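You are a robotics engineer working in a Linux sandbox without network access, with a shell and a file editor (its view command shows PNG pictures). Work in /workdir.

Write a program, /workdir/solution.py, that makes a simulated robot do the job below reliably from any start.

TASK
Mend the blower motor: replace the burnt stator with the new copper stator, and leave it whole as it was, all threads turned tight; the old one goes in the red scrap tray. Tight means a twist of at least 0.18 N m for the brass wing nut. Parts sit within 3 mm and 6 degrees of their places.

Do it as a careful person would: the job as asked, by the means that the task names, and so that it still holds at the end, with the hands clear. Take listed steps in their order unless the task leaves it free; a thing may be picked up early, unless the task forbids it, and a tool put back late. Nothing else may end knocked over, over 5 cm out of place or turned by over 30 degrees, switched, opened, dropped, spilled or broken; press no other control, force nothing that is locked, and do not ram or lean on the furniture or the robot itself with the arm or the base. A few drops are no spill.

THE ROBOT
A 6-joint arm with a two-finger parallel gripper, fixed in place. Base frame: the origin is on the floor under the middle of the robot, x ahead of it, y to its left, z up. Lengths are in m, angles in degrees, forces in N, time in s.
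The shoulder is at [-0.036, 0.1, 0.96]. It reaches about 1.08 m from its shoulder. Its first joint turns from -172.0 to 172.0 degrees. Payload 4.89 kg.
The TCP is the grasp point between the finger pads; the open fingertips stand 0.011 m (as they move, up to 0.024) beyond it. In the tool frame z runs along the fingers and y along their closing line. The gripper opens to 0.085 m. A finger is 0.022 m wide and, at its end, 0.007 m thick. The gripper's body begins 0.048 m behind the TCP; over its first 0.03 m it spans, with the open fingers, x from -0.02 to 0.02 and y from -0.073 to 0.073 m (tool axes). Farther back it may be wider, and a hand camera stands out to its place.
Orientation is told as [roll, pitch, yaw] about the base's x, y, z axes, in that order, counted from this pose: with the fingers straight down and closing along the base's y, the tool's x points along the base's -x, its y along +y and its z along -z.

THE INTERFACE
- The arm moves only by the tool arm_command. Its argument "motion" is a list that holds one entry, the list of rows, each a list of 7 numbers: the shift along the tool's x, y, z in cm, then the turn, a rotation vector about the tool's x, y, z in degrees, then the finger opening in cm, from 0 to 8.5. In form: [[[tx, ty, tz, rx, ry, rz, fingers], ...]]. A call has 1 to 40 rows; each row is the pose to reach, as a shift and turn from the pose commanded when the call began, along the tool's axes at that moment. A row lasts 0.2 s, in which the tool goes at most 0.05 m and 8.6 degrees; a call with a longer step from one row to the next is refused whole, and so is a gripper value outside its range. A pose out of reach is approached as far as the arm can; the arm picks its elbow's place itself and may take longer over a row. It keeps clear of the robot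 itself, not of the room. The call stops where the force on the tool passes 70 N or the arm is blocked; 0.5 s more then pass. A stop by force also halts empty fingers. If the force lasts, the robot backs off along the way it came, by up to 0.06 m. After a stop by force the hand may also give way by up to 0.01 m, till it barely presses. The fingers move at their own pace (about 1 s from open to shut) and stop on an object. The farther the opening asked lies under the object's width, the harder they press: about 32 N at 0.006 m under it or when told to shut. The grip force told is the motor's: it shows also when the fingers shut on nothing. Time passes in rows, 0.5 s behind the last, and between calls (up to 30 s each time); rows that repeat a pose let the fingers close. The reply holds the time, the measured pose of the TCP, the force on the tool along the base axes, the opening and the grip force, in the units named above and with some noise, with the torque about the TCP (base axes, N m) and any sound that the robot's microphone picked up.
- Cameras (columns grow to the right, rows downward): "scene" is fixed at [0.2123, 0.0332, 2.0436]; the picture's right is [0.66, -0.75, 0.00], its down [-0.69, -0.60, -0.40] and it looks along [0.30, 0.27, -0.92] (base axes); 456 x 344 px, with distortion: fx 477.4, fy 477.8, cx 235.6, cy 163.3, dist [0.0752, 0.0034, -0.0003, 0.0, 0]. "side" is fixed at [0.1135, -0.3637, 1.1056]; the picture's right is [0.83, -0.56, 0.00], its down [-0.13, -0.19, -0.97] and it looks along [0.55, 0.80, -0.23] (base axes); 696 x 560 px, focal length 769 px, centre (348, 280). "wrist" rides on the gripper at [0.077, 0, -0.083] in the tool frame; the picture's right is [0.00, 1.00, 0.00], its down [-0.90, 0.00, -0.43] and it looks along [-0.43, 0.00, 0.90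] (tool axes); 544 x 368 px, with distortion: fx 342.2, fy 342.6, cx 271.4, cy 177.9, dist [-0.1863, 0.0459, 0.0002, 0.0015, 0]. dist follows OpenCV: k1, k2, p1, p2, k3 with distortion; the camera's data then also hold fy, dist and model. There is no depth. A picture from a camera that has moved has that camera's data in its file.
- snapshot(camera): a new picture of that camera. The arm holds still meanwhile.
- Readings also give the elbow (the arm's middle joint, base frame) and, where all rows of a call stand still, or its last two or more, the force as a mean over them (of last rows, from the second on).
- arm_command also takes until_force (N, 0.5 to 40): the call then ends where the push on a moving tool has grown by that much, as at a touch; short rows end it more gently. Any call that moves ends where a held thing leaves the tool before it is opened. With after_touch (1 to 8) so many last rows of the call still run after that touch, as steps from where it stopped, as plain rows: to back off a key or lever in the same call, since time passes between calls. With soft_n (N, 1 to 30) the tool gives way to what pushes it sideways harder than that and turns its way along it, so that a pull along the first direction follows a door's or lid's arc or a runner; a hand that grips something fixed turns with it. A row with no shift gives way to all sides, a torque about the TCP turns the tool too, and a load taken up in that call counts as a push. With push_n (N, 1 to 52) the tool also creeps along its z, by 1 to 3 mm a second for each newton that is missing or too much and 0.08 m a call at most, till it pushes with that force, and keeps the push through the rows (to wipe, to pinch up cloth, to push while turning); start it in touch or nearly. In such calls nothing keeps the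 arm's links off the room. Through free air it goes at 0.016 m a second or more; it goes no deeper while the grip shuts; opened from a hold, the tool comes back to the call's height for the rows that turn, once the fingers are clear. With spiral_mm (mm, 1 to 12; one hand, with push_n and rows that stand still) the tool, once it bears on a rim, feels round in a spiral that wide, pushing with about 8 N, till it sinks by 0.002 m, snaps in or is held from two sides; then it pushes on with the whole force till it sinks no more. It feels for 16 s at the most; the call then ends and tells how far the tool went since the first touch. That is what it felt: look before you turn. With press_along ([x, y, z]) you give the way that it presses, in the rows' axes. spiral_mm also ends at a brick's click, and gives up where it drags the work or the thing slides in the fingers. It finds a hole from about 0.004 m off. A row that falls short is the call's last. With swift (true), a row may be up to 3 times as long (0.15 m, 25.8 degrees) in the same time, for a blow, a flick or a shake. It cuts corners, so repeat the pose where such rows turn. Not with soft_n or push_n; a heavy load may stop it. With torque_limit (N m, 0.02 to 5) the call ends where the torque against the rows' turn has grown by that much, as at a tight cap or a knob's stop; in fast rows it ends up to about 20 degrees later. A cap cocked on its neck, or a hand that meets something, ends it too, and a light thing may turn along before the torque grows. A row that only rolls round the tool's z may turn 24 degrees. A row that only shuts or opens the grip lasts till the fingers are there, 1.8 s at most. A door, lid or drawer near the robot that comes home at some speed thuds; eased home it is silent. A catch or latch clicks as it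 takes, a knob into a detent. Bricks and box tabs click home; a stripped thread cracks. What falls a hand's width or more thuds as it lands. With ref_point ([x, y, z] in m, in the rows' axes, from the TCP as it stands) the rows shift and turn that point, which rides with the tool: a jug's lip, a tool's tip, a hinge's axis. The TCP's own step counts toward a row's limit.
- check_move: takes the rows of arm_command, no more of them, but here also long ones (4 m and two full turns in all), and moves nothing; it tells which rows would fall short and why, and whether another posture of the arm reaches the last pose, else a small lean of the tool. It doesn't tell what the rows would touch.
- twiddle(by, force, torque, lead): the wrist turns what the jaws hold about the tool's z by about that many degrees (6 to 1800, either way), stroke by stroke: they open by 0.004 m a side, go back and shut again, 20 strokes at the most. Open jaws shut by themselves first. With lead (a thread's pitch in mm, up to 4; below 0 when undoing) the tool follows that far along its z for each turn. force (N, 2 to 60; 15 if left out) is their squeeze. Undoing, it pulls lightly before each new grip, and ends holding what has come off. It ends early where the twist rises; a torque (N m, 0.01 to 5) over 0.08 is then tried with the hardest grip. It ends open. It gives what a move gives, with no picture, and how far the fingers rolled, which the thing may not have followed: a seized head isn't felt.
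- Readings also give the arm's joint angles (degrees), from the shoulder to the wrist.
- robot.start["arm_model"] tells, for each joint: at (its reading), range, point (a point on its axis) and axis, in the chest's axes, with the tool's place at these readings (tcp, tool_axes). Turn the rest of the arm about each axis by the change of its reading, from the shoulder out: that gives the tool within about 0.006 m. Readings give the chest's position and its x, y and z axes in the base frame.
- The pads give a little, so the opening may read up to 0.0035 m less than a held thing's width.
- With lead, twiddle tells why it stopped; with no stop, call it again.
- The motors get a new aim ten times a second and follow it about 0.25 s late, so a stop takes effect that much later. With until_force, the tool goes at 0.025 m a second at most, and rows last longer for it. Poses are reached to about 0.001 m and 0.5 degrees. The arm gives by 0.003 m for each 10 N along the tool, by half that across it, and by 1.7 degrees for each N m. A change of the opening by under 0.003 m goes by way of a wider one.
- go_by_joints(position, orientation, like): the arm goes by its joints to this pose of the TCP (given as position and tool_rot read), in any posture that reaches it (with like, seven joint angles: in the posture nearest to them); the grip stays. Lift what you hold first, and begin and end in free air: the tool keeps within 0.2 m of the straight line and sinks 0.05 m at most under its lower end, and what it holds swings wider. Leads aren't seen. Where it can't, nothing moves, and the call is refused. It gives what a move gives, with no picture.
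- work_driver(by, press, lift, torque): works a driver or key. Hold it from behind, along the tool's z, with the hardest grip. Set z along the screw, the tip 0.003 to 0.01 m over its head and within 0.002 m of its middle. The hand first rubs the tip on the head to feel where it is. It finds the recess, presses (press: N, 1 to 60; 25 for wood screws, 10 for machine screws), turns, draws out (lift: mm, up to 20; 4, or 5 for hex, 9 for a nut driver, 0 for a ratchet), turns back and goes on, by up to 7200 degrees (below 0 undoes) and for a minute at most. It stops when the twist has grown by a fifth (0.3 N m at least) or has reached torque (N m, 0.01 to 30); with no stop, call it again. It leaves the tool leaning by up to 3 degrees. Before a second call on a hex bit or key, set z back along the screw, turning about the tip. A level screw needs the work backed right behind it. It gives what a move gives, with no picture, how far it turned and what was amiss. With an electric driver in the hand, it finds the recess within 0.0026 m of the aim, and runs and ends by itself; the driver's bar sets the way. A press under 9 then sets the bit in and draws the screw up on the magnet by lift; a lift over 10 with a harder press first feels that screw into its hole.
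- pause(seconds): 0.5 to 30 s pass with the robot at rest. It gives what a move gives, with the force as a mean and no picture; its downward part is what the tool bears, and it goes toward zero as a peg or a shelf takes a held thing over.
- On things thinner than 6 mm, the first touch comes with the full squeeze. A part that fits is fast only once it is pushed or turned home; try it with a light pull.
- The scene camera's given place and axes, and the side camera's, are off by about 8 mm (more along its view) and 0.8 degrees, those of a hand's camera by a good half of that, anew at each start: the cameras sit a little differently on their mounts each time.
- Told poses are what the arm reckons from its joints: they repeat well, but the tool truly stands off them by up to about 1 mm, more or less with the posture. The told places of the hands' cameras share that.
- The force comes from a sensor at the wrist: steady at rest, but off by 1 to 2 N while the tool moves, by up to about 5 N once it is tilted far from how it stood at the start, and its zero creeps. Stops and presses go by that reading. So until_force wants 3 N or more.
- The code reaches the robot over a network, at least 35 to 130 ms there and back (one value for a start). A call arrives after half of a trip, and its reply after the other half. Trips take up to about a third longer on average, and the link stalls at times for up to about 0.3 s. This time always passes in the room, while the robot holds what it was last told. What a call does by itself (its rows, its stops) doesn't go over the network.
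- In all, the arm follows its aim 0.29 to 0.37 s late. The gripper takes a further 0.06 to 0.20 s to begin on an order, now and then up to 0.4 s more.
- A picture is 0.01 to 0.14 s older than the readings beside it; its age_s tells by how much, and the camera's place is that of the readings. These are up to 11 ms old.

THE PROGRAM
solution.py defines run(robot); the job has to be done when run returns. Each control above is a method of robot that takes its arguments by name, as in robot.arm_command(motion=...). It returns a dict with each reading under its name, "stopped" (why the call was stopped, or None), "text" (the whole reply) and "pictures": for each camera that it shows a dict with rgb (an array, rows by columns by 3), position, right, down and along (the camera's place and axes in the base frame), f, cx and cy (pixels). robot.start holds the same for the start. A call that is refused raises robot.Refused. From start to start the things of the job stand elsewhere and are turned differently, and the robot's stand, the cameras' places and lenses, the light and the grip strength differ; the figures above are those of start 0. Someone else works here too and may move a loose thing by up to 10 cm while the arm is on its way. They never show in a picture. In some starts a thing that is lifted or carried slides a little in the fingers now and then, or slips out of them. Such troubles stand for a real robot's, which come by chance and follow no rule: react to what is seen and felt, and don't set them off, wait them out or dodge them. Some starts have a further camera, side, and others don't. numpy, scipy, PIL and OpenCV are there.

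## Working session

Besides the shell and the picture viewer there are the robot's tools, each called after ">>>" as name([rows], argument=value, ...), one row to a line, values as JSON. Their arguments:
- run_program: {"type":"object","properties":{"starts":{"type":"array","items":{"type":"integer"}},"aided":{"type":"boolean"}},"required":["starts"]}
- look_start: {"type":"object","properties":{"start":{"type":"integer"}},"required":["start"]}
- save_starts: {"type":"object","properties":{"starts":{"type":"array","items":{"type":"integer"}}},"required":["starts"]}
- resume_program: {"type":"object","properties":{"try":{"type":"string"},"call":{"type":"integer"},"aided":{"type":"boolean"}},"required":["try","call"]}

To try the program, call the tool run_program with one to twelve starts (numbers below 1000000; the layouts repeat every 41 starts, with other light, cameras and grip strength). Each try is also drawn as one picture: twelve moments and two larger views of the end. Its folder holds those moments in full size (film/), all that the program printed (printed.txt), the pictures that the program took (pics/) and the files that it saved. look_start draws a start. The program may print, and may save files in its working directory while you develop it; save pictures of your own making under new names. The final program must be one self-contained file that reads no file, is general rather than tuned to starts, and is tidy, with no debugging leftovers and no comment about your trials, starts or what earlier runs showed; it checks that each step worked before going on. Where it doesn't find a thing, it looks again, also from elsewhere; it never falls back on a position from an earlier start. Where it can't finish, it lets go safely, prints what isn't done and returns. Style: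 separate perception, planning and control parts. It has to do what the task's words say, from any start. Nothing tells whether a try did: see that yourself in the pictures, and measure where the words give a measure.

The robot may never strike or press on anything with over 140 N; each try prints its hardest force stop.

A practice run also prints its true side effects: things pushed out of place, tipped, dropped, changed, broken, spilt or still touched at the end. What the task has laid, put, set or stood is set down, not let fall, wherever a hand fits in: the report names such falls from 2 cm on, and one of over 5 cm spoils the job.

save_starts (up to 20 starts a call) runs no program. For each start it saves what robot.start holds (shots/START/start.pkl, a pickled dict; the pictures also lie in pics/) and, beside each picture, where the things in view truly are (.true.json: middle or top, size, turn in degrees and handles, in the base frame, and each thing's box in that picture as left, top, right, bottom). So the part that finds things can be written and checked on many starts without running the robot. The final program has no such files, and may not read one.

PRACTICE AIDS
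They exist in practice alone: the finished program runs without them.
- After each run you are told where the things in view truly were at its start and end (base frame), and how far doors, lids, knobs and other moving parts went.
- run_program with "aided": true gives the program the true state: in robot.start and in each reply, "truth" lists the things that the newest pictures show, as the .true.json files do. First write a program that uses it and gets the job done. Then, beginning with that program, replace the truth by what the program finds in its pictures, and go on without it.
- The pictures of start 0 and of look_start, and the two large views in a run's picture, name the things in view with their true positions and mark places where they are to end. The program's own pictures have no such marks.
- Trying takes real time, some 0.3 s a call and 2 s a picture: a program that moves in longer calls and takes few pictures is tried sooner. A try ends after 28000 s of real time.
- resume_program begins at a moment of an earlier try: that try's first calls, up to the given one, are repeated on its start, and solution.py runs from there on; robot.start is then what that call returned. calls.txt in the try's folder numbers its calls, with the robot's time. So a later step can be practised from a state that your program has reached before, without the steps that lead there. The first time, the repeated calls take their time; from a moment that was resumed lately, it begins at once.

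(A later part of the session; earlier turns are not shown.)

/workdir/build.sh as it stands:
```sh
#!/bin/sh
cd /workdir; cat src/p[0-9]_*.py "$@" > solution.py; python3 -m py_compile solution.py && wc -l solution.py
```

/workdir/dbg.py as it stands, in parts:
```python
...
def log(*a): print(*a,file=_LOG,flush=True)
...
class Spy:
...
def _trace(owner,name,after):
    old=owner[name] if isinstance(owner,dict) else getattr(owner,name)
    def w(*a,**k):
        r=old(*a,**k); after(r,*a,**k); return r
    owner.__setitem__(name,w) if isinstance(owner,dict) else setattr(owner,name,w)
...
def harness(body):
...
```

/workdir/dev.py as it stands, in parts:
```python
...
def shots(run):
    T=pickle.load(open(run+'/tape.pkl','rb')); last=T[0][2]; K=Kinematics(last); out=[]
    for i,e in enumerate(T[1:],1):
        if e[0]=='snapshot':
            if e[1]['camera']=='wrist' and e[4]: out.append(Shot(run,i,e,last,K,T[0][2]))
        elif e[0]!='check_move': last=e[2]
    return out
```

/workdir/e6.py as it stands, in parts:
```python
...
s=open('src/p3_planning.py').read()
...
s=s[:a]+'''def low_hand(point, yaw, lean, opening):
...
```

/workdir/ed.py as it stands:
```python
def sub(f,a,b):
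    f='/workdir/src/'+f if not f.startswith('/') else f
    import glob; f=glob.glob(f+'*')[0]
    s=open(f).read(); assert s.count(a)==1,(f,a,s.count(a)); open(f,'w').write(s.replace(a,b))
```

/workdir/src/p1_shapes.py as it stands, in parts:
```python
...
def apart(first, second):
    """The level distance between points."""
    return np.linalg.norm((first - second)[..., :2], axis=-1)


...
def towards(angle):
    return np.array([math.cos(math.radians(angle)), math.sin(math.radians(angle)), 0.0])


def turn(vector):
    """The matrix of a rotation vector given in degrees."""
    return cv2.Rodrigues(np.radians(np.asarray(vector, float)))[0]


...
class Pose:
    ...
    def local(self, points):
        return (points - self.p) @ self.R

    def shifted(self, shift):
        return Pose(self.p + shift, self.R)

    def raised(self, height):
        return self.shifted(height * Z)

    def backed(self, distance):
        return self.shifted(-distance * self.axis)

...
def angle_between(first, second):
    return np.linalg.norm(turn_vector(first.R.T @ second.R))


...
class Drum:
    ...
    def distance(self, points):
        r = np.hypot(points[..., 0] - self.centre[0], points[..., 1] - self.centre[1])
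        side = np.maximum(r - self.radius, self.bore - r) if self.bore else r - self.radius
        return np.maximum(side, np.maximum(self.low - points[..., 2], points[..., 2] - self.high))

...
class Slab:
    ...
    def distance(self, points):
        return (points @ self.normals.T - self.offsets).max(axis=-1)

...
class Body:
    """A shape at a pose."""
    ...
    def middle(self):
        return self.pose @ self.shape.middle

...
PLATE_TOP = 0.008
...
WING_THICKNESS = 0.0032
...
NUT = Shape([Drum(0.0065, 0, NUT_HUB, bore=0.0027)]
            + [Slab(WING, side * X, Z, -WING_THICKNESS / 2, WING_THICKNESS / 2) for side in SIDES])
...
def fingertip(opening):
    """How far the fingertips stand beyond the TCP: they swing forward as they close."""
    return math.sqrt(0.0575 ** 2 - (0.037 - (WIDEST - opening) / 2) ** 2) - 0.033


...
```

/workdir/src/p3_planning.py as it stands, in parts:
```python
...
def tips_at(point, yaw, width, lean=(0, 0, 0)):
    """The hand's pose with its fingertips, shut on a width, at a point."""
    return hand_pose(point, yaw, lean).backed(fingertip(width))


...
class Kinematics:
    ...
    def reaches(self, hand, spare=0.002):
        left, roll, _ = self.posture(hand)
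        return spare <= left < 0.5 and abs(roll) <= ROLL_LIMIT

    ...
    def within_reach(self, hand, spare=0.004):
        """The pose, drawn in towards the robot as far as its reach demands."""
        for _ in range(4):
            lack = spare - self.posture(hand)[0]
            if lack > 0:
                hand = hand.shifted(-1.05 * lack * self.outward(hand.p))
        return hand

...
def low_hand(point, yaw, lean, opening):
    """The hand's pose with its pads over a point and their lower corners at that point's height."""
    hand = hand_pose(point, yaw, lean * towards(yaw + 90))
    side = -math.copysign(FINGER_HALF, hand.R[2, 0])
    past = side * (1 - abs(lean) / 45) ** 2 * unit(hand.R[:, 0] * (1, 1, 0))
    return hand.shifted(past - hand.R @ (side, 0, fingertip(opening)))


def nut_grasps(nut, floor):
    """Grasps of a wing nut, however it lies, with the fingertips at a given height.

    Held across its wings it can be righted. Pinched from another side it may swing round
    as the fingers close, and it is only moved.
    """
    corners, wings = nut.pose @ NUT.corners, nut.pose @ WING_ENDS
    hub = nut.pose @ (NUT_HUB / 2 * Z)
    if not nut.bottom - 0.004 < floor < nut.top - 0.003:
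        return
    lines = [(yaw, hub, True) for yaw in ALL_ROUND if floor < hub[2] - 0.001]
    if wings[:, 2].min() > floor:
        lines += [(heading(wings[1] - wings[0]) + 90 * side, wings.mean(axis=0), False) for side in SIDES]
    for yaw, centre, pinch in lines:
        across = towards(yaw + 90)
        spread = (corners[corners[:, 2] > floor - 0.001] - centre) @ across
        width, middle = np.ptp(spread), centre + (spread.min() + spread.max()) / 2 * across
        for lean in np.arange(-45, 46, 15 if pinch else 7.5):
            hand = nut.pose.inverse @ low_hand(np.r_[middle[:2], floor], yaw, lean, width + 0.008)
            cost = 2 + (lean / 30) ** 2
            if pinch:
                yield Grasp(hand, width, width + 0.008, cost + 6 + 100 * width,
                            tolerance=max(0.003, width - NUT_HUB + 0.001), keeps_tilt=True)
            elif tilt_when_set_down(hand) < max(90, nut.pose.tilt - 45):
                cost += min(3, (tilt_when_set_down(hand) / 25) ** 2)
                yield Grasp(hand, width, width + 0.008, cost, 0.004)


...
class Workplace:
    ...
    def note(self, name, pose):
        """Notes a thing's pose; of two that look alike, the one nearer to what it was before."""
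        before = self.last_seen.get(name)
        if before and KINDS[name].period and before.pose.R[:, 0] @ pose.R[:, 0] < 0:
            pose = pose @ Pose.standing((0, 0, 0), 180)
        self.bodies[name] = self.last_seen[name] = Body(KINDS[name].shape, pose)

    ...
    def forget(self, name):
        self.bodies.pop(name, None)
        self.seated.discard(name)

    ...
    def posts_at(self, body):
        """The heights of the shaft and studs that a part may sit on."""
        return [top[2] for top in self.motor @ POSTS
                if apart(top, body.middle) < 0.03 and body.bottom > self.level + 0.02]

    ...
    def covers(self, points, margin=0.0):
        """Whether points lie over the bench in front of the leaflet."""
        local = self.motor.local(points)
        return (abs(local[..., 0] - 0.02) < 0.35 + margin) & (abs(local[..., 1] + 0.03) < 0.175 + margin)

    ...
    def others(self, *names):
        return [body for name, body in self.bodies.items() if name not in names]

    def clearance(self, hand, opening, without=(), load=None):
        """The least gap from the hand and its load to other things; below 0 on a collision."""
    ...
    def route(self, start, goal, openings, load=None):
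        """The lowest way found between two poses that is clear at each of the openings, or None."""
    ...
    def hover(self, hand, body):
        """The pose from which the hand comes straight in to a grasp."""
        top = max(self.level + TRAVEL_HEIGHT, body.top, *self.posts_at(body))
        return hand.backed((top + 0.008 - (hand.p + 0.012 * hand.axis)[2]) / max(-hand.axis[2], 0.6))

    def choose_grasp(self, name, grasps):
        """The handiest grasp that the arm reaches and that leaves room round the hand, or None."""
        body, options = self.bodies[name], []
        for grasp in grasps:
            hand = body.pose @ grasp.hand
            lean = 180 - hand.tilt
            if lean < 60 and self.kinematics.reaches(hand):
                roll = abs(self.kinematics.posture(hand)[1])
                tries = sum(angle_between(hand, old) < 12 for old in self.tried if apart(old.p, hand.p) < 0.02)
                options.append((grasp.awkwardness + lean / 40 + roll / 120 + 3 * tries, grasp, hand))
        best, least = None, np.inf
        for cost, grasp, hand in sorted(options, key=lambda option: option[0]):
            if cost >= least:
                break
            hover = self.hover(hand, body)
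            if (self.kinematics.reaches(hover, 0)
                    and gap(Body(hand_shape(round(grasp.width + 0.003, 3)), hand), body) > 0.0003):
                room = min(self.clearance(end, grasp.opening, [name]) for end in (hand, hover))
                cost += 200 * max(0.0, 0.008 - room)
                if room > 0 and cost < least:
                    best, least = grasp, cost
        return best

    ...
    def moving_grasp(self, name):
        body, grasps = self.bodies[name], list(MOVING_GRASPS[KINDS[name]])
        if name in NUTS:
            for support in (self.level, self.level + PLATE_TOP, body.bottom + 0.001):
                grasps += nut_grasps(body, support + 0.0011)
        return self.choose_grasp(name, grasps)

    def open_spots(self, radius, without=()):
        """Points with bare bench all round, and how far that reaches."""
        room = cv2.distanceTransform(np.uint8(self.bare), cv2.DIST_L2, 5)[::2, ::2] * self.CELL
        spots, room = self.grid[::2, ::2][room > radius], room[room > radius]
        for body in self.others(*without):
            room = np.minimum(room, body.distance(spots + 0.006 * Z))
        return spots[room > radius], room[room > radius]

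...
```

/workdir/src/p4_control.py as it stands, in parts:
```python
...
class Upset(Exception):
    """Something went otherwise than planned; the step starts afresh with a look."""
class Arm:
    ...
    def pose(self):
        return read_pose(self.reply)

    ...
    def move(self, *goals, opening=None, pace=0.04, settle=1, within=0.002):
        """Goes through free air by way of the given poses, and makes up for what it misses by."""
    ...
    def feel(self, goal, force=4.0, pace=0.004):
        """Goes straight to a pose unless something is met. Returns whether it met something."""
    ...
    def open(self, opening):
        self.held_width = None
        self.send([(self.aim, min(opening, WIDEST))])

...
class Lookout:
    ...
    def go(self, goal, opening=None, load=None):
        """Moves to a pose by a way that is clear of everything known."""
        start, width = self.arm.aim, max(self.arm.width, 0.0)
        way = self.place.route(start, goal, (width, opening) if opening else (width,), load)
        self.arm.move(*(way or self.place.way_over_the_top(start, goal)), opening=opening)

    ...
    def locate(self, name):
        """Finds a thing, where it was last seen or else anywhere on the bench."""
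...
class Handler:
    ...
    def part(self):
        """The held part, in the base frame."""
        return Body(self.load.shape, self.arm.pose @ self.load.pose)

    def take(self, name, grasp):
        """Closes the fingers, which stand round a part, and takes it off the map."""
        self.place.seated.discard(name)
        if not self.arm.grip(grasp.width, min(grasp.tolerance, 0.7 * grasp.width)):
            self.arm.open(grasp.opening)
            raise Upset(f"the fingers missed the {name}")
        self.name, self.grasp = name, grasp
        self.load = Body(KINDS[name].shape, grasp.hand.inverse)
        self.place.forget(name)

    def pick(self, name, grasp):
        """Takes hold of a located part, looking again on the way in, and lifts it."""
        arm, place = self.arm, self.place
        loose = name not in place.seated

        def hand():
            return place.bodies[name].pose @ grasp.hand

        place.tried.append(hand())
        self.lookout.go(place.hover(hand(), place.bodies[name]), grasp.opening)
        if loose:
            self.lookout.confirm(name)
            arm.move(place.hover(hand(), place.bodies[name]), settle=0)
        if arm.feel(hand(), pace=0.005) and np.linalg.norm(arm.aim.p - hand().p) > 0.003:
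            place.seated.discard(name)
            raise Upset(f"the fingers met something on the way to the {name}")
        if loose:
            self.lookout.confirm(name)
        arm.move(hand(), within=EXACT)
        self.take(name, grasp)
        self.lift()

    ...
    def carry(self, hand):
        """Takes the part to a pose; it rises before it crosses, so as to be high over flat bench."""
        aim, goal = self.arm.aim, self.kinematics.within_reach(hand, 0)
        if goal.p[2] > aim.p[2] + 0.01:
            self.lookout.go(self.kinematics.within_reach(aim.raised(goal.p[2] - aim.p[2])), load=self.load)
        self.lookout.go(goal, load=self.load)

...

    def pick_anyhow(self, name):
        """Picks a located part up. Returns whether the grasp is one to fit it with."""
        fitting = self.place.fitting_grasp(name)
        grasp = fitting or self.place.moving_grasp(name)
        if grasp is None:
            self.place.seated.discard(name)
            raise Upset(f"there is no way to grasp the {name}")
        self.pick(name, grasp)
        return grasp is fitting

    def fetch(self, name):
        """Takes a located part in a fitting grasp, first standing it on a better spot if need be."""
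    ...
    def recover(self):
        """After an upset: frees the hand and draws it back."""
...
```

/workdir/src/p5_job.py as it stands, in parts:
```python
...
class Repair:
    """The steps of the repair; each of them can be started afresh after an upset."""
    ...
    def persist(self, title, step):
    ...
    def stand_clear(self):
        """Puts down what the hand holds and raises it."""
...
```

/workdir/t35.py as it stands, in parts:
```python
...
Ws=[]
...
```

```bash
cd /workdir && python3 - <<'E'
from ed import sub
sub('p3','''    def open_spots(self, radius, without=()):''','''    def raking(self, name):
        """For a part that cannot be grasped: a pose for shut fingers on it, and a way into the open."""
        body, outward = self.bodies[name], self.kinematics.outward(self.bodies[name].middle)

        def openness(way):
            points = body.middle + 0.01 * Z + np.outer((0.4, 1), way)
            room = np.min([other.distance(points) for other in self.others(name)], axis=0)
            return np.minimum(room, 2 * body.shape.radius).sum() - 0.25 * way @ outward

        ways = [0.035 * towards(angle) for angle in range(0, 360, 30)]
        ways = sorted((way for way in ways if self.covers(body.middle + way)), key=openness, reverse=True)
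        for way, share, lean, side, yaw in itertools.product(
                ways[:3], (0, 0.2), range(5, 56, 10), range(0, 360, 30), range(0, 360, 30)):
            hand = tips_at(body.middle + share * way, yaw, 0, lean * towards(side))
            poses = hand, hand.shifted(way), self.hover(hand, body)
            if (all(self.kinematics.reaches(pose) for pose in poses) and not self.tries(hand)
                    and all(self.clearance(pose, 0, [name]) > 0.001 for pose in poses)):
                return hand, way
        return None

    def open_spots(self, radius, without=()):''')
sub('p3','''                tries = sum(angle_between(hand, old) < 12 for old in self.tried if apart(old.p, hand.p) < 0.02)
                options.append((grasp.awkwardness + lean / 40 + roll / 120 + 3 * tries, grasp, hand))''','''                cost = grasp.awkwardness + lean / 40 + roll / 120 + 3 * self.tries(hand)
                options.append((cost, grasp, hand))''')
sub('p3','''    def choose_grasp(self, name, grasps):''','''    def tries(self, hand):
        """How often the hand has gone for a part in much the same way."""
        return sum(angle_between(hand, old) < 12 for old in self.tried if apart(old.p, hand.p) < 0.02)

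    def choose_grasp(self, name, grasps):''')
E
cat > t52.py <<'E'
import sys
a=sys.argv; sys.argv=a[:1]
exec(open('t35.py').read().split("if __name__")[0])
F="""0 0 -66 7 23;0 0 -60 37 29;0 0 -38 41 -87;0 0 30 -41 49;0 0 53 -17 70;0 121 -63 2 1;0 180 -70 39 -31;0 180 -59 -5 85;1 0 48 19 -75;1 90 -64 -18 38;1 121 -72 39 22;1 180 3 51 11;2 0 -43 27 84;2 90 58 -13 -14;3 0 -43 41 50;3 90 -55 31 22;3 90 48 -37 -61;3 121 -64 -3 -40;4 0 -49 -16 -84;4 90 52 16 -61;4 121 -34 -48 -3;5 0 -58 -9 -78;5 0 -54 26 52;5 0 52 14 -86;5 180 -70 17 37;5 180 63 -10 5;5 0 -60 -1 56"""
for f in F.split(';'):
    k,tilt,x,y,yaw=map(int,f.split()); W=Ws[k]; name='right nut'; W.forget(name)
    R=turn((yaw+W.motor.yaw)*Z)@turn(tilt*X); b=Body(NUT,Pose((0,0,0),R)); P=b.pose.shifted(W.motor@np.r_[x/1000,y/1000,PLATE_TOP]-np.r_[b.middle[:2],b.bottom])
    W.note(name,P); t0=time.time(); r=W.raking(name)
    print(f,'->',r and ('lean %.0f'%(180-r[0].tilt),(r[1]@W.motor.R*1000).round()[:2],((r[0]@(fingertip(0)*Z)-W.bodies[name].middle)@W.motor.R*1000).round()[:2]),'%.1f'%(time.time()-t0))
E
python3 t52.py
```

```text
0 0 -66 7 23 -> ('lean 25', array([-18., -30.]), array([0., 0.])) 0.6
0 0 -60 37 29 -> None 4.8
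0 0 -38 41 -87 -> None 4.7
0 0 30 -41 49 -> ('lean 45', array([ 17., -30.]), array([0., 0.])) 1.6
0 0 53 -17 70 -> ('lean 25', array([ -0., -35.]), array([-0., -7.])) 3.0
0 121 -63 2 1 -> ('lean 15', array([-18., -30.]), array([-4., -6.])) 1.4
0 180 -70 39 -31 -> None 5.1
0 180 -59 -5 85 -> ('lean 45', array([ -0., -35.]), array([0., 0.])) 0.9
1 0 48 19 -75 -> ('lean 45', array([30., 17.]), array([0., 0.])) 1.2
1 90 -64 -18 38 -> ('lean 15', array([ 17., -30.]), array([0., 0.])) 0.3
1 121 -72 39 22 -> None 4.0
1 180 3 51 11 -> ('lean 45', array([ 0., 35.]), array([0., 7.])) 1.5
2 0 -43 27 84 -> ('lean 35', array([-30.,  18.]), array([-6.,  4.])) 9.7
2 90 58 -13 -14 -> ('lean 25', array([ -0., -35.]), array([0., 0.])) 5.6
3 0 -43 41 50 -> ('lean 25', array([-30., -17.]), array([-6., -3.])) 2.3
3 90 -55 31 22 -> ('lean 25', array([-30., -17.]), array([0., 0.])) 0.7
3 90 48 -37 -61 -> ('lean 15', array([ 17., -30.]), array([0., 0.])) 0.4
3 121 -64 -3 -40 -> ('lean 15', array([-18., -30.]), array([0., 0.])) 0.5
4 0 -49 -16 -84 -> ('lean 45', array([-18., -30.]), array([0., 0.])) 1.4
4 90 52 16 -61 -> None 12.2
4 121 -34 -48 -3 -> ('lean 5', array([ -0., -35.]), array([0., 0.])) 0.4
5 0 -58 -9 -78 -> ('lean 45', array([ -0., -35.]), array([0., 0.])) 1.4
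5 0 -54 26 52 -> None 7.8
5 0 52 14 -86 -> ('lean 25', array([18., 30.]), array([4., 6.])) 3.2
5 180 -70 17 37 -> ('lean 25', array([-18., -30.]), array([0., 0.])) 0.6
5 180 63 -10 5 -> ('lean 25', array([ 30., -18.]), array([0., 0.])) 1.1
5 0 -60 -1 56 -> ('lean 55', array([-30., -17.]), array([0., 0.])) 1.4
```

```bash
cd /workdir && python3 - <<'E'
from ed import sub
sub('p4','''        way = self.place.route(start, goal, (width, opening) if opening else (width,), load)
''','''        way = self.place.route(start, goal, (width,) if opening is None else (width, opening), load)
''')
sub('p4','''    def pick_anyhow(self, name):''','''    def rake(self, name):
        """Drags a loose part into the open with shut fingers, if they can get at it."""
        arm, place, body = self.arm, self.place, self.place.bodies[name]
        plan = None if place.posts_at(body) else place.raking(name)
        if plan:
            hand, way = plan
            place.tried.append(hand)
            self.lookout.go(place.hover(hand, body), 0.0)
            arm.move(arm.aim, settle=5)
            arm.feel(hand, force=3, pace=0.0015)
            arm.feel(arm.aim.shifted(way), force=12, pace=0.003)
            arm.move(self.kinematics.within_reach(place.hover(arm.aim, body), 0), pace=0.015)

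    def pick_anyhow(self, name):''')
sub('p4','''            self.place.seated.discard(name)
            raise Upset(f"there is no way to grasp the {name}")''','''            self.place.seated.discard(name)
            self.rake(name)
            raise Upset(f"there was no way to grasp the {name}")''')
E
cat > exR.py <<'E'


import random as _rnd
_trace(Workplace,'raking',lambda r,s,n: log('RAKE',n,s.motor.local(s.bodies[n].middle).round(3),'tilt %.0f'%s.bodies[n].pose.tilt,r and ('lean %.0f'%(180-r[0].tilt),(r[1]@s.motor.R).round(3))))
def body(spy):
    R=_rnd.Random(int(abs(spy.start['pictures']['wrist']['rgb'][::7,::7].astype(int).sum())))
    import builtins; globals()['print']=lambda *a,**k: builtins.print(*a,**k) if not str(a[0]).endswith('again') else None
    J=Repair(spy); J.persist('survey',J.lookout.survey); name='right nut'; H=J.handler; W=J.place; arm=J.arm
    J.persist('off',partial(J.take_nut_off,name))
    def get(): J.lookout.locate(name); H.fetch(name)
    res=[]
    for k in range(5):
        try: J.persist('get',get)
        except Stuck as e: res.append('STUCK'); break
        res.append('ok')
        if k==4: break
        for _ in range(200):
            a=R.uniform(-180,180); p=W.motor@(R.uniform(0.05,0.058)*towards(a)+R.uniform(0.05,0.10)*Z)
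            hand=tips_at(p+0.011*Z,R.uniform(-180,180),WING_THICKNESS,R.uniform(0,25)*towards(W.motor.yaw+a+90))
            if arm.kinematics.reaches(hand,0.01) and arm.kinematics.reaches(hand.backed(0.05),0.01) and W.clearance(hand,0.016,(),H.load)>0.003: break
        try:
            H.carry(hand.backed(0.04)); arm.move(hand); log('DROP',Spy.n,name,'carry at',W.motor.local(H.part.pose.p).round(3))
            arm.held_width=None; arm.open(0.014)
        except Upset: pass
        H.recover()
    print(res); J.stand_clear()
run=harness(body)
E
./build.sh dbg.py exR.py
```

```text
2245 solution.py
```

>>> run_program(starts=[0,3,5,7,12,15,17,22], aided=true)

```text
start 0: the program ran to its end; ended at 517 s after 181 calls; force stops 0; side effects: none; picture: runs/034_start0/film.png
truly, at the start (base frame, m): new copper stator middle [0.73, 0.301, 0.754], turned -39.0 degrees; motor rotor middle [0.68, 0.43, 0.818], turned -90.0 degrees; motor end shield middle [0.68, 0.43, 0.821], turned -90.0 degrees; brass wing nut middle [0.68, 0.477, 0.837], turned -90.0 degrees; brass wing nut middle [0.68, 0.383, 0.837], turned -90.0 degrees; burnt stator middle [0.68, 0.43, 0.797], turned -90.0 degrees; motor scrap top [0.59, 0.155, 0.739], turned -94.0 degrees
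truly, at the end (base frame, m): new copper stator middle [0.73, 0.301, 0.754], turned -39.0 degrees; motor rotor middle [0.68, 0.43, 0.818], turned -90.0 degrees; motor end shield middle [0.68, 0.43, 0.822], turned -90.0 degrees; brass wing nut middle [0.68, 0.477, 0.837], turned -90.0 degrees; brass wing nut middle [0.716, 0.514, 0.742], turned 153.0 degrees; burnt stator middle [0.68, 0.43, 0.797], turned -90.0 degrees; motor scrap top [0.59, 0.155, 0.739], turned -94.0 degrees; rotor block middle [0.765, 0.595, 0.747], turned -90.0 degrees; blower motor leaflet middle [0.938, 0.429, 0.868], turned -92.0 degrees; red scrap tray middle [0.59, 0.155, 0.749], turned -94.0 degrees
['ok', 'STUCK']
calls 181 t 517.2 cpu 52

start 3: the program ran to its end; ended at 454 s after 154 calls; force stops 0; side effects: none; picture: runs/034_start3/film.png
truly, at the start (base frame, m): new copper stator middle [0.771, 0.366, 0.754], turned -65.0 degrees; motor rotor middle [0.73, 0.48, 0.818], turned -90.0 degrees; motor end shield middle [0.73, 0.48, 0.821], turned -90.0 degrees; brass wing nut middle [0.73, 0.527, 0.837], turned -90.0 degrees; brass wing nut middle [0.73, 0.433, 0.837], turned -90.0 degrees; burnt stator middle [0.73, 0.48, 0.797], turned -90.0 degrees; motor scrap top [0.695, 0.205, 0.739], turned -117.0 degrees
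truly, at the end (base frame, m): new copper stator middle [0.771, 0.366, 0.754], turned -65.0 degrees; motor rotor middle [0.73, 0.48, 0.818], turned -90.0 degrees; motor end shield middle [0.73, 0.48, 0.822], turned -90.0 degrees; brass wing nut middle [0.73, 0.527, 0.837], turned -90.0 degrees; brass wing nut middle [0.683, 0.463, 0.751], turned 123.0 degrees; burnt stator middle [0.73, 0.48, 0.797], turned -90.0 degrees; motor scrap top [0.695, 0.205, 0.739], turned -117.0 degrees; rotor block middle [0.815, 0.645, 0.747], turned -90.0 degrees; blower motor leaflet middle [0.969, 0.557, 0.868], turned -90.0 degrees; red scrap tray middle [0.695, 0.205, 0.749], turned -117.0 degrees
['ok', 'STUCK']
calls 154 t 454.1 cpu 86

start 5: the program ran to its end; ended at 615 s after 274 calls; force stops 0; side effects: none; picture: runs/034_start5/film.png
truly, at the start (base frame, m): new copper stator middle [0.268, -0.771, 0.754], turned -176.0 degrees; motor rotor middle [0.38, -0.73, 0.818], turned 180.0 degrees; motor end shield middle [0.38, -0.73, 0.821], turned -180.0 degrees; brass wing nut middle [0.427, -0.73, 0.837], turned -180.0 degrees; brass wing nut middle [0.333, -0.73, 0.837], turned -180.0 degrees; burnt stator middle [0.38, -0.73, 0.797], turned -180.0 degrees; motor scrap top [0.14, -0.708, 0.739], turned -169.0 degrees
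truly, at the end (base frame, m): new copper stator middle [0.268, -0.771, 0.754], turned -176.0 degrees; motor rotor middle [0.38, -0.73, 0.818], turned 180.0 degrees; motor end shield middle [0.38, -0.73, 0.821], turned -180.0 degrees; brass wing nut middle [0.427, -0.73, 0.837], turned -180.0 degrees; brass wing nut middle [0.389, -0.585, 0.743], turned -173.0 degrees; burnt stator middle [0.38, -0.73, 0.797], turned -180.0 degrees; motor scrap top [0.14, -0.708, 0.739], turned -169.0 degrees; rotor block middle [0.545, -0.815, 0.747], turned -180.0 degrees; red scrap tray middle [0.14, -0.708, 0.749], turned -169.0 degrees; blower motor leaflet middle [0.259, -0.934, 0.868], turned 177.0 degrees
['ok', 'ok', 'ok', 'ok', 'ok']
calls 274 t 614.8 cpu 39

start 7: the program ran to its end; ended at 560 s after 175 calls; force stops 0; side effects: none; picture: runs/034_start7/film.png
truly, at the start (base frame, m): new copper stator middle [0.902, -0.04, 0.754], turned 106.0 degrees; motor rotor middle [0.83, 0.08, 0.818], turned -90.0 degrees; motor end shield middle [0.83, 0.08, 0.821], turned -90.0 degrees; brass wing nut middle [0.83, 0.127, 0.837], turned -90.0 degrees; brass wing nut middle [0.83, 0.033, 0.837], turned -90.0 degrees; burnt stator middle [0.83, 0.08, 0.797], turned -90.0 degrees; motor scrap top [0.751, -0.181, 0.739], turned -79.0 degrees; red scrap tray middle [0.751, -0.181, 0.749], turned -79.0 degrees
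truly, at the end (base frame, m): new copper stator middle [0.902, -0.04, 0.754], turned 106.0 degrees; motor rotor middle [0.83, 0.08, 0.818], turned -90.0 degrees; motor end shield middle [0.83, 0.08, 0.822], turned -90.0 degrees; brass wing nut middle [0.83, 0.127, 0.837], turned -90.0 degrees; brass wing nut middle [0.882, 0.083, 0.751], turned -94.0 degrees; burnt stator middle [0.83, 0.08, 0.797], turned -90.0 degrees; motor scrap top [0.751, -0.181, 0.739], turned -79.0 degrees; blower motor leaflet middle [1.085, 0.047, 0.868], turned -91.0 degrees; rotor block middle [0.915, 0.245, 0.747], turned -90.0 degrees; red scrap tray middle [0.751, -0.181, 0.749], turned -79.0 degrees
['ok', 'STUCK']
calls 175 t 560.5 cpu 112

start 12: the program ran to its end; ended at 751 s after 291 calls; force stops 0; side effects: none; picture: runs/034_start12/film.png
truly, at the start (base frame, m): new copper stator middle [0.598, 0.369, 0.754], turned 165.0 degrees; motor rotor middle [0.68, 0.48, 0.818], turned -90.0 degrees; motor end shield middle [0.68, 0.48, 0.821], turned -90.0 degrees; brass wing nut middle [0.68, 0.527, 0.837], turned -90.0 degrees; brass wing nut middle [0.68, 0.433, 0.837], turned -90.0 degrees; burnt stator middle [0.68, 0.48, 0.797], turned -90.0 degrees; motor scrap top [0.695, 0.19, 0.739], turned -81.0 degrees
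truly, at the end (base frame, m): new copper stator middle [0.598, 0.369, 0.754], turned 165.0 degrees; motor rotor middle [0.68, 0.48, 0.818], turned -90.0 degrees; motor end shield middle [0.68, 0.48, 0.822], turned -90.0 degrees; brass wing nut middle [0.68, 0.527, 0.837], turned -90.0 degrees; brass wing nut middle [0.753, 0.521, 0.741], turned 40.0 degrees; burnt stator middle [0.68, 0.48, 0.797], turned -90.0 degrees; motor scrap top [0.695, 0.19, 0.739], turned -81.0 degrees; blower motor leaflet middle [0.941, 0.468, 0.868], turned -91.0 degrees; rotor block middle [0.765, 0.645, 0.747], turned -90.0 degrees; red scrap tray middle [0.695, 0.19, 0.749], turned -81.0 degrees
['ok', 'ok', 'ok', 'STUCK']
calls 291 t 750.6 cpu 78

start 15: the program ran to its end; ended at 891 s after 330 calls; force stops 0; side effects: none; picture: runs/034_start15/film.png
truly, at the start (base frame, m): new copper stator middle [0.799, -0.362, 0.754], turned 147.0 degrees; motor rotor middle [0.714, -0.318, 0.818], turned -135.0 degrees; motor end shield middle [0.714, -0.318, 0.821], turned -135.0 degrees; brass wing nut middle [0.747, -0.285, 0.837], turned -135.0 degrees; brass wing nut middle [0.681, -0.351, 0.837], turned -135.0 degrees; burnt stator middle [0.714, -0.318, 0.797], turned -135.0 degrees; motor scrap top [0.547, -0.506, 0.739], turned -158.0 degrees; green lead middle [0.293, -0.597, 0.738]; green plug middle [0.381, -0.648, 0.741], turned -135.0 degrees; green plug middle [0.344, -0.684, 0.741], turned -135.0 degrees; red scrap tray middle [0.547, -0.506, 0.749], turned -158.0 degrees; red plug middle [0.282, -0.747, 0.741], turned -135.0 degrees; red lead middle [0.194, -0.696, 0.738]; red plug middle [0.245, -0.783, 0.741], turned -135.0 degrees
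truly, at the end (base frame, m): new copper stator middle [0.799, -0.362, 0.754], turned 147.0 degrees; motor rotor middle [0.714, -0.318, 0.818], turned -135.0 degrees; motor end shield middle [0.714, -0.318, 0.822], turned -135.0 degrees; brass wing nut middle [0.747, -0.285, 0.837], turned -135.0 degrees; brass wing nut middle [0.764, -0.336, 0.751], turned 58.0 degrees; burnt stator middle [0.714, -0.318, 0.797], turned -135.0 degrees; motor scrap top [0.547, -0.506, 0.739], turned -158.0 degrees; blower motor leaflet middle [0.891, -0.501, 0.868], turned -133.0 degrees; rotor block middle [0.891, -0.261, 0.747], turned -135.0 degrees; red scrap tray middle [0.547, -0.506, 0.749], turned -158.0 degrees
['ok', 'ok', 'ok', 'ok', 'STUCK']
calls 330 t 890.8 cpu 224

start 17: the program ran to its end; ended at 617 s after 273 calls; force stops 0; side effects: none; picture: runs/034_start17/film.png
truly, at the start (base frame, m): new copper stator middle [0.603, 0.293, 0.754], turned 122.0 degrees; motor rotor middle [0.68, 0.43, 0.818], turned -90.0 degrees; motor end shield middle [0.68, 0.43, 0.821], turned -90.0 degrees; brass wing nut middle [0.68, 0.477, 0.837], turned -90.0 degrees; brass wing nut middle [0.68, 0.383, 0.837], turned -90.0 degrees; burnt stator middle [0.68, 0.43, 0.797], turned -90.0 degrees; motor scrap top [0.737, 0.254, 0.739], turned -97.0 degrees
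truly, at the end (base frame, m): new copper stator middle [0.602, 0.293, 0.754], turned 122.0 degrees; motor rotor middle [0.68, 0.43, 0.818], turned -90.0 degrees; motor end shield middle [0.68, 0.43, 0.822], turned -90.0 degrees; brass wing nut middle [0.68, 0.477, 0.837], turned -90.0 degrees; brass wing nut middle [0.544, 0.475, 0.743], turned -112.0 degrees; burnt stator middle [0.68, 0.43, 0.797], turned -90.0 degrees; motor scrap top [0.737, 0.254, 0.739], turned -97.0 degrees; rotor block middle [0.765, 0.595, 0.747], turned -90.0 degrees; red scrap tray middle [0.737, 0.254, 0.749], turned -97.0 degrees; blower motor leaflet middle [0.924, 0.418, 0.868], turned -89.0 degrees
['ok', 'ok', 'ok', 'ok', 'ok']
calls 273 t 617.1 cpu 39

start 22: the program ran to its end; ended at 856 s after 373 calls; force stops 0; side effects: none; picture: runs/034_start22/film.png
truly, at the start (base frame, m): new copper stator middle [0.695, 0.343, 0.754], turned -116.0 degrees; motor rotor middle [0.73, 0.48, 0.818], turned -90.0 degrees; motor end shield middle [0.73, 0.48, 0.821], turned -90.0 degrees; brass wing nut middle [0.73, 0.527, 0.837], turned -90.0 degrees; brass wing nut middle [0.73, 0.433, 0.837], turned -90.0 degrees; burnt stator middle [0.73, 0.48, 0.797], turned -90.0 degrees; motor scrap top [0.72, 0.187, 0.739], turned -85.0 degrees
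truly, at the end (base frame, m): new copper stator middle [0.695, 0.343, 0.754], turned -116.0 degrees; motor rotor middle [0.73, 0.48, 0.818], turned -90.0 degrees; motor end shield middle [0.73, 0.48, 0.822], turned -90.0 degrees; brass wing nut middle [0.73, 0.527, 0.837], turned -90.0 degrees; brass wing nut middle [0.759, 0.432, 0.749], turned -113.0 degrees; burnt stator middle [0.73, 0.48, 0.797], turned -90.0 degrees; motor scrap top [0.72, 0.187, 0.739], turned -85.0 degrees; blower motor leaflet middle [0.966, 0.465, 0.868], turned -90.0 degrees; red scrap tray middle [0.72, 0.187, 0.749], turned -85.0 degrees; rotor block middle [0.815, 0.645, 0.747], turned -90.0 degrees; green lead middle [0.63, -0.015, 0.738]; green plug middle [0.727, -0.041, 0.741], turned -90.0 degrees
['ok', 'ok', 'ok', 'ok', 'STUCK']
calls 373 t 856.4 cpu 77
```

```bash
cd /workdir && for s in 0 3 7 12 15 22 5 17; do echo "== $s"; grep -E "^(DROP|UPSET|STUCK|RAKE|TOOK)" runs/034_start$s/log.txt | tail -n +3 | cut -c1-110 | awk '{printf "%s; ", $0} END {print ""}' | sed 's/DROP/D/g; s/UPSET/U/g; s/  */ /g; s/right nut//g; s/there was no way to grasp the/noway/g; s/the fingers met something on the way to the/met/g; s/the fingers missed the/missed/g; s/carry at//g; s/array//g; s/TOOK  lean/T/g; s/in part//g; s/w 0\.[0-9]*\/0\.[0-9]*//g; s/0\.0/./g' | cut -c1-1300; done
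```

```text
== 0
D 79   [.49 .14 0.101]; T 0  91 ; U 97 the part slipped out of the fingers; RAKE  [-.84 .38 .07] tilt 95 ('lean 5', ([-.3 , -.17, 0. ])); U 110 noway ; RAKE  [-.84 .38 .07] tilt 89 ('lean 5', ([-.3 , -.17, 0. ])); U 121 noway ; RAKE  [-.84 .38 .07] tilt 86 ('lean 15', ([-.3 , -.17, 0. ])); U 133 noway ; RAKE  [-.84 .37 .07] tilt 85 ('lean 15', ([-.3 , -.17, 0. ])); U 144 noway ; RAKE  [-.84 .36 .07] tilt 85 ('lean 15', ([-.3 , -.17, 0. ])); U 156 noway ; RAKE  [-.84 .36 .07] tilt 86 ('lean 15', ([-.3 , -.17, 0. ])); U 167 noway ; RAKE  [-.84 .36 .07] tilt 86 ('lean 15', ([-.3 , -.17, 0. ])); U 178 noway ; STUCK 178 the same step goes wrong again and again; 
== 3
D 75   [ .09 -.52 .94]; RAKE  [ .15 -.53 .17] tilt 0 ('lean 35', ([-0. , -.35, 0. ])); U 89 noway ; RAKE  [ .15 -.52 .17] tilt 0 ('lean 35', ([-0. , -.35, 0. ])); U 100 noway ; RAKE  [ .16 -.5 .17] tilt 0 ('lean 35', ([-0. , -.35, 0. ])); U 111 noway ; RAKE  [ .17 -.48 .17] tilt 0 ('lean 35', ([-0. , -.35, 0. ])); U 122 noway ; RAKE  [ .18 -.47 .16] tilt 0 ('lean 55', ([-0. , -.35, 0. ])); U 133 noway ; RAKE  [ .18 -.39 .11] tilt 151 None; U 139 noway ; RAKE  [ .15 -.4 .13] tilt 122 None; U 145 noway ; RAKE  [ .15 -.41 .13] tilt 123 None; U 151 noway ; STUCK 151 the same step goes wrong again and again; 
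== 7
D 75   [-.05 .56 0.101]; RAKE  [-.06 .55 .17] tilt 0 ('lean 15', ([0. , .35, 0. ])); U 109 noway ; RAKE  [-.06 .55 .17] tilt 0 ('lean 15', ([-.17, .3 , 0. ])); U 121 noway ; RAKE  [-.05 .56 .17] tilt 0 ('lean 45', ([0. , .35, 0. ])); U 132 noway ; RAKE  [-.02 .52 .16] tilt 0 ('lean 25', ([.18, .3 , 0. ])); U 143 noway ; RAKE  [-.03 .53 .17] tilt 0 ('lean 25', ([.18, .3 , 0. ])); U 154 noway ; RAKE  [-.02 .53 .17] tilt 0 None; U 160 noway ; RAKE  [-.02 .52 .17] tilt 0 None; U 166 noway ; RAKE  [-.02 .53 .17] tilt 0 None; U 172 noway ; STUCK 172 the same step goes wrong again and again; 
== 12
D 75   [.24 .43 .92]; T 30  134 ; T 22  64 ; T 0  0 ; D 133   [ .41 -.27 .99]; T 8  8 ; T 0  0 ; D 171   [.27 .43 .93]; RAKE  [-.37 .72 .06] tilt 90 ('lean 5', ([.18, .3 , 0. ])); U 209 noway ; RAKE  [-.38 .72 .06] tilt 90 ('lean 5', ([.18, .3 , 0. ])); U 220 noway ; RAKE  [-.38 .72 .06] tilt 91 ('lean 5', ([.18, .3 , 0. ])); U 231 noway ; RAKE  [-.38 .72 .06] tilt 90 ('lean 15', ([.18, .3 , 0. ])); U 243 noway ; RAKE  [-.38 .72 .06] tilt 90 ('lean 15', ([.18, .3 , 0. ])); U 254 noway ; RAKE  [-.38 .72 .06] tilt 90 ('lean 15', ([.18, .3 , 0. ])); U 265 noway ; RAKE  [-.39 .72 .07] tilt 97 ('lean 15', ([.18, .3 , 0. ])); U 276 noway ; RAKE  [-.4 .72 .06] tilt 90 ('lean 15', ([.18, .3 , 0. ])); U 288 noway ; STUCK 288 the same step goes wrong again and again; 
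== 15
D 82   [.41 .32 .84]; T 15  99 ; T 22  65 ; T 0  0 ; D 139   [.24 .47 .92]; T 0  87 ; T 38  46 ; T 0  0 ; D 193   [ .23 -.44 .99]; T 15  76 ; T 0  0 ; D 230   [-.16 .52 .99]; RAKE  [-.22 .53 .15] tilt 27 None; U 285 noway ; RAKE  [-.24 .53 .16] tilt 122 None; U 291 noway ; RAKE  [-.23 .48 .16] tilt 0 None; U 297 noway ; RAKE  [-.23 .48 .17] tilt 0 None; U 303 noway ; RAKE  [-.23 .48 .17] tilt 0 None; U 309 noway ; RAKE  [-.23 .48 .17] tilt 0 None; U 315 noway ; RAKE  [-.23 .48 .17] tilt 0 None; U 321 noway ; RAKE  [-.23 .48 .17] tilt 0 None; U 327 noway ; STUCK 327 the same step goes wrong again and again; 
== 22
D 80   [ .21 -.46 .87]; T 0  86 ; U 116 missed ; T 30  61 ; T 0  0 ; D 150   [.36 .4 .88]; U 167 missed ; T 30  60 ; T 0  0 ; U 199 the part slipped out of the fingers; T 0  0 ; D 218   [-.44 -.2 0.1 ]; T 15  153 ; T 15  75 ; T 0  0 ; D 278   [.41 .33 .96]; RAKE  [.48 .31 .15] tilt 91 ('lean 25', ([ .3 , -.18, 0. ])); U 292 noway ; RAKE  [.49 .29 .14] tilt 91 ('lean 25', ([ .3 , -.18, 0. ])); U 303 noway ; RAKE  [.49 .3 .14] tilt 91 ('lean 25', ([ .3 , -.18, 0. ])); U 314 noway ; RAKE  [.49 .3 .15] tilt 90 ('lean 25', ([ .3 , -.18, 0. ])); U 325 noway ; RAKE  [.49 .3 .14] tilt 90 ('lean 25', ([ .3 , -.18, 0. ])); U 336 noway ; RAKE  [.48 .29 .14] tilt 90 ('lean 35', ([ .3 , -.18, 0. ])); U 347 noway ; RAKE  [.48 .29 .14] tilt 91 ('lean 35', ([ .3 , -.18, 0. ])); U 359 noway ; RAKE  [.48 .29 .14] tilt 90 ('lean 25', ([ .3 , -.18, 0. ])); U 370 noway ; STUCK 370 the same step goes wrong again and again; 
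== 5
D 79   [-.42 -.28 .92]; T 15  75 ; T 0  0 ; D 116   [.45 .33 .89]; T 15  102 ; T 15  75 ; T 0  0 ; D 173   [-.01 -.53 .57]; T 0  0 ; D 193   [-.28 -.45 .68]; RAKE  [-.09 -.69 .05] tilt 91 ('lean 25', ([-0. , -.35, 0. ])); U 207 noway ; RAKE  [-.09 -.7 .05] tilt 91 ('lean 25', ([-0. , -.35, 0. ])); U 218 noway ; T 45  52 ; T 15  78 ; T 0  0 ; 
== 17
D 76   [ .32 -.46 .93]; T 15  76 ; T 0  0 ; D 115   [ .35 -.38 .83]; T 0  0 ; T 0  0 ; D 154   [-.33 -.43 0.1 ]; RAKE  [-.55 -.63 .04] tilt 77 ('lean 15', ([ .18, -.3 , 0. ])); U 168 noway ; T 45  113 ; U 183 the part slipped out of the fingers; U 193 the  is not where it was; T 15  75 ; T 0  0 ; D 231   [-.35 -.38 0.1 ]; T 15  74 ; T 0  0 ; 
```

```bash
cd /workdir && for s in 0 3 22; do grep -A5 -m1 "^RAKE" runs/034_start$s/log.txt | cut -c1-210; done; grep -A4 "^RAKE" runs/034_start12/log.txt | sed -n 1,5p | cut -c1-210
```

```text
RAKE right nut [-0.084  0.038  0.007] tilt 95 ('lean 5', array([-0.03 , -0.017,  0.   ]))
  106 t256 rake.go.move 23  0.7172 0.5245 0.8005 | -4.3 2.4 0.1 F 0.0 -1.0 0.0 Tz 0.0 w 0.0 24.0  
  107 t258 pick_anyhow.rake.move 6  0.7172 0.5245 0.8005 | -4.3 2.4 0.1 F 0.1 -1.23 -0.04 Tz -0.02 w 0.0 23.4  
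  108 t264 pick_anyhow.rake.feel 26 until=3 0.716 0.5226 0.7718 | -4.3 2.4 0.1 F -0.4 -0.9 1.1 Tz 0.01 w 0.0 24.4 stopped in row 23: the force on the tool changed by as much as was asked; the commanded po 
  109 t267 pick_anyhow.rake.feel 14 until=12 0.6987 0.5521 0.7711 | -4.3 2.4 0.1 F 0.2 -1.1 -0.1 Tz 0.0 w 0.0 24.2  
  110 t269 pick_anyhow.rake.move 5  0.6994 0.5544 0.8 | -4.3 2.4 0.1 F -0.5 -0.6 -0.6 Tz -0.03 w 0.0 24.3  
RAKE right nut [ 0.015 -0.053  0.017] tilt 0 ('lean 35', array([-0.   , -0.035,  0.   ]))
  85 t218 rake.go.move 18  0.6489 0.4815 0.7993 | -31.2 16.6 85.4 F -1.3 0.2 1.7 Tz 0.08 w 0.0 27.6  
  86 t220 pick_anyhow.rake.move 6  0.6489 0.4815 0.7993 | -31.1 16.6 85.4 F -0.81 0.33 1.62 Tz 0.09 w 0.0 27.0  
  87 t224 pick_anyhow.rake.feel 24 until=3 0.659 0.4758 0.7824 | -31.1 16.6 85.4 F -1.4 0.4 1.8 Tz 0.08 w 0.0 27.3 stopped in row 17: the force on the tool changed by as much as was asked; the commanded po 
  88 t228 pick_anyhow.rake.feel 14 until=12 0.6232 0.4756 0.7823 | -31.2 16.6 85.4 F -1.1 0.1 1.5 Tz 0.09 w 0.0 27.7  
  89 t229 pick_anyhow.rake.move 4  0.6136 0.4816 0.7989 | -31.1 16.6 85.4 F -1.0 0.1 0.8 Tz 0.08 w 0.0 28.0  
RAKE right nut [0.048 0.031 0.015] tilt 91 ('lean 25', array([ 0.03 , -0.018,  0.   ]))
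  288 t584 rake.go.move 15  0.7609 0.4084 0.7996 | -13.0 -21.5 122.3 F -0.6 -0.3 0.1 Tz -0.09 w 0.0 24.6  
  289 t586 pick_anyhow.rake.move 6  0.7608 0.4085 0.7997 | -13.0 -21.5 122.3 F -0.78 -0.25 -0.1 Tz -0.1 w 0.0 24.1  
  290 t591 pick_anyhow.rake.feel 23 until=3 0.761 0.4198 0.7772 | -13.0 -21.5 122.3 F -0.4 0.5 0.5 Tz -0.07 w 0.0 24.0 stopped in row 21: the force on the tool changed by as much as was asked; the commanded po 
  291 t594 pick_anyhow.rake.feel 14 until=12 0.7432 0.3888 0.7768 | -13.1 -21.5 122.3 F 0.0 0.3 0.2 Tz -0.05 w 0.0 24.4  
  292 t596 pick_anyhow.rake.move 5  0.7436 0.3789 0.799 | -13.0 -21.5 122.3 F 0.3 0.3 -0.1 Tz -0.04 w 0.0 24.1  
RAKE right nut [-0.037  0.072  0.006] tilt 90 ('lean 5', array([0.018, 0.03 , 0.   ]))
  205 t457 rake.go.move 4  0.7524 0.5113 0.8009 | -4.9 -0.1 179.8 F -0.9 0.9 0.8 Tz -0.01 w 0.0 22.9  
  206 t459 pick_anyhow.rake.move 6  0.7525 0.5112 0.801 | -4.9 -0.1 179.9 F -0.79 0.62 0.48 Tz -0.01 w 0.0 24.7  
  207 t464 pick_anyhow.rake.feel 26 until=3 0.7526 0.5138 0.7713 | -4.9 -0.1 179.9 F -0.5 1.0 0.7 Tz -0.03 w 0.0 24.8 stopped in row 24: the force on the tool changed by as much as was asked; the commanded po 
  208 t468 pick_anyhow.rake.feel 14 until=12 0.7826 0.4959 0.771 | -4.9 -0.1 179.9 F -0.4 0.7 0.0 Tz -0.03 w 0.0 24.7  
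```

```bash
cd /workdir && python3 - <<'E'
from ed import sub
sub('p3','''        for lean in np.arange(-45, 46, 15 if pinch else 7.5):
            hand = nut.pose.inverse @ low_hand(np.r_[middle[:2], floor], yaw, lean, width + 0.008)
            cost = 2 + (lean / 30) ** 2
''','''        for lean, aside in itertools.product(np.arange(-45, 46, 15 if pinch else 7.5),
                                             (0, -0.0065, 0.0065) if pinch else (0,)):
            point = np.r_[middle[:2], floor] + aside * towards(yaw)
            hand = nut.pose.inverse @ low_hand(point, yaw, lean, width + 0.008)
            cost = 2 + (lean / 30) ** 2 + 500 * abs(aside)
''')
sub('p4','''            arm.feel(arm.aim.shifted(way), force=12, pace=0.003)
''','''            arm.move(arm.aim.raised(-0.002), within=0.005)
            arm.feel(arm.aim.shifted(way), force=20, pace=0.002)
''')
E
cat > t53.py <<'E'
import sys
a=sys.argv; sys.argv=a[:1]
exec(open('t35.py').read().split("if __name__")[0])
F="""0 0 -66 7 23;0 0 -60 37 29;0 0 -38 41 -87;0 0 30 -41 49;0 0 53 -17 70;0 121 -63 2 1;0 180 -70 39 -31;0 180 -59 -5 85;1 0 48 19 -75;1 90 -64 -18 38;1 121 -72 39 22;1 180 3 51 11;2 0 -43 27 84;2 90 58 -13 -14;3 0 -43 41 50;3 90 -55 31 22;3 90 48 -37 -61;3 121 -64 -3 -40;4 0 -49 -16 -84;4 90 52 16 -61;4 121 -34 -48 -3;5 0 -58 -9 -78;5 0 -54 26 52;5 0 52 14 -86;5 180 -70 17 37;5 180 63 -10 5;5 0 -60 -1 56"""
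out=[]
for f in F.split(';'):
    k,tilt,x,y,yaw=map(int,f.split()); W=Ws[k]; name='right nut'; W.forget(name)
    R=turn((yaw+W.motor.yaw)*Z)@turn(tilt*X); b=Body(NUT,Pose((0,0,0),R)); P=b.pose.shifted(W.motor@np.r_[x/1000,y/1000,PLATE_TOP]-np.r_[b.middle[:2],b.bottom])
    W.note(name,P); t0=time.time(); r=W.moving_grasp(name)
    out.append('%s:%s(%.0f)'%(f,r is not None,time.time()-t0))
print(*out,sep='; ')
for run,i in ((0,105),(3,84),(7,104),(12,204),(15,297),(22,287)):
    S=[s for s in shots('runs/034_start%d'%run) if s.i>i and 'right nut' in s.st['bodies']]; W=S[0].place(); t0=time.time()
    g=W.moving_grasp('right nut'); print(run,W.motor.local(W.bodies['right nut'].middle).round(3),g and ('lean %.0f'%(180-(W.bodies['right nut'].pose@g.hand).tilt),round(g.width,4),round(g.awkwardness,1)),round(time.time()-t0))
E
python3 t53.py
```

```text
0 0 -66 7 23:False(2); 0 0 -60 37 29:False(2); 0 0 -38 41 -87:False(2); 0 0 30 -41 49:False(5); 0 0 53 -17 70:True(4); 0 121 -63 2 1:False(2); 0 180 -70 39 -31:False(2); 0 180 -59 -5 85:False(3); 1 0 48 19 -75:False(4); 1 90 -64 -18 38:True(2); 1 121 -72 39 22:False(2); 1 180 3 51 11:False(3); 2 0 -43 27 84:False(4); 2 90 58 -13 -14:True(3); 3 0 -43 41 50:False(4); 3 90 -55 31 22:False(3); 3 90 48 -37 -61:True(1); 3 121 -64 -3 -40:True(3); 4 0 -49 -16 -84:False(4); 4 90 52 16 -61:True(4); 4 121 -34 -48 -3:True(3); 5 0 -58 -9 -78:True(3); 5 0 -54 26 52:False(3); 5 0 52 14 -86:False(5); 5 180 -70 17 37:False(3); 5 180 63 -10 5:True(3); 5 0 -60 -1 56:False(4)
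0 [-0.084  0.038  0.007] ('lean 0', np.float64(0.0273), np.float64(14.0)) 2
3 [ 0.015 -0.053  0.017] ('lean 15', np.float64(0.0236), np.float64(13.9)) 4
7 [-0.006  0.055  0.017] ('lean 15', np.float64(0.0296), np.float64(14.5)) 5
12 [-0.037  0.072  0.006] ('lean 0', np.float64(0.0262), np.float64(13.9)) 2
15 [-0.023  0.048  0.016] None 6
22 [0.048 0.031 0.015] None 5
```

```bash
cd /workdir && ./build.sh dbg.py exR.py && cat > rk.sh <<'E'
#!/bin/bash
for d in runs/$1_start*; do echo "== $d"; grep -E "^(DROP|UPSET|STUCK|RAKE|TOOK)" $d/log.txt | tail -n +3 | cut -c1-110 | awk '{printf "%s; ", $0} END {print ""}' | sed 's/DROP/D/g; s/UPSET/U/g; s/  */ /g; s/right nut//g; s/there was no way to grasp the/noway/g; s/the fingers met something on the way to the/met/g; s/the fingers missed the/missed/g; s/carry at//g; s/array//g; s/TOOK  lean/T/g; s/in part//g; s/w 0\.[0-9]*\/0\.[0-9]*//g; s/0\.0/./g; s/the part slipped out of the fingers/slip/g; s/, 0\. \]))//g; s/ ;/;/g; s/  */ /g' | cut -c1-1000; done
E
chmod +x rk.sh
```

```text
2248 solution.py
```

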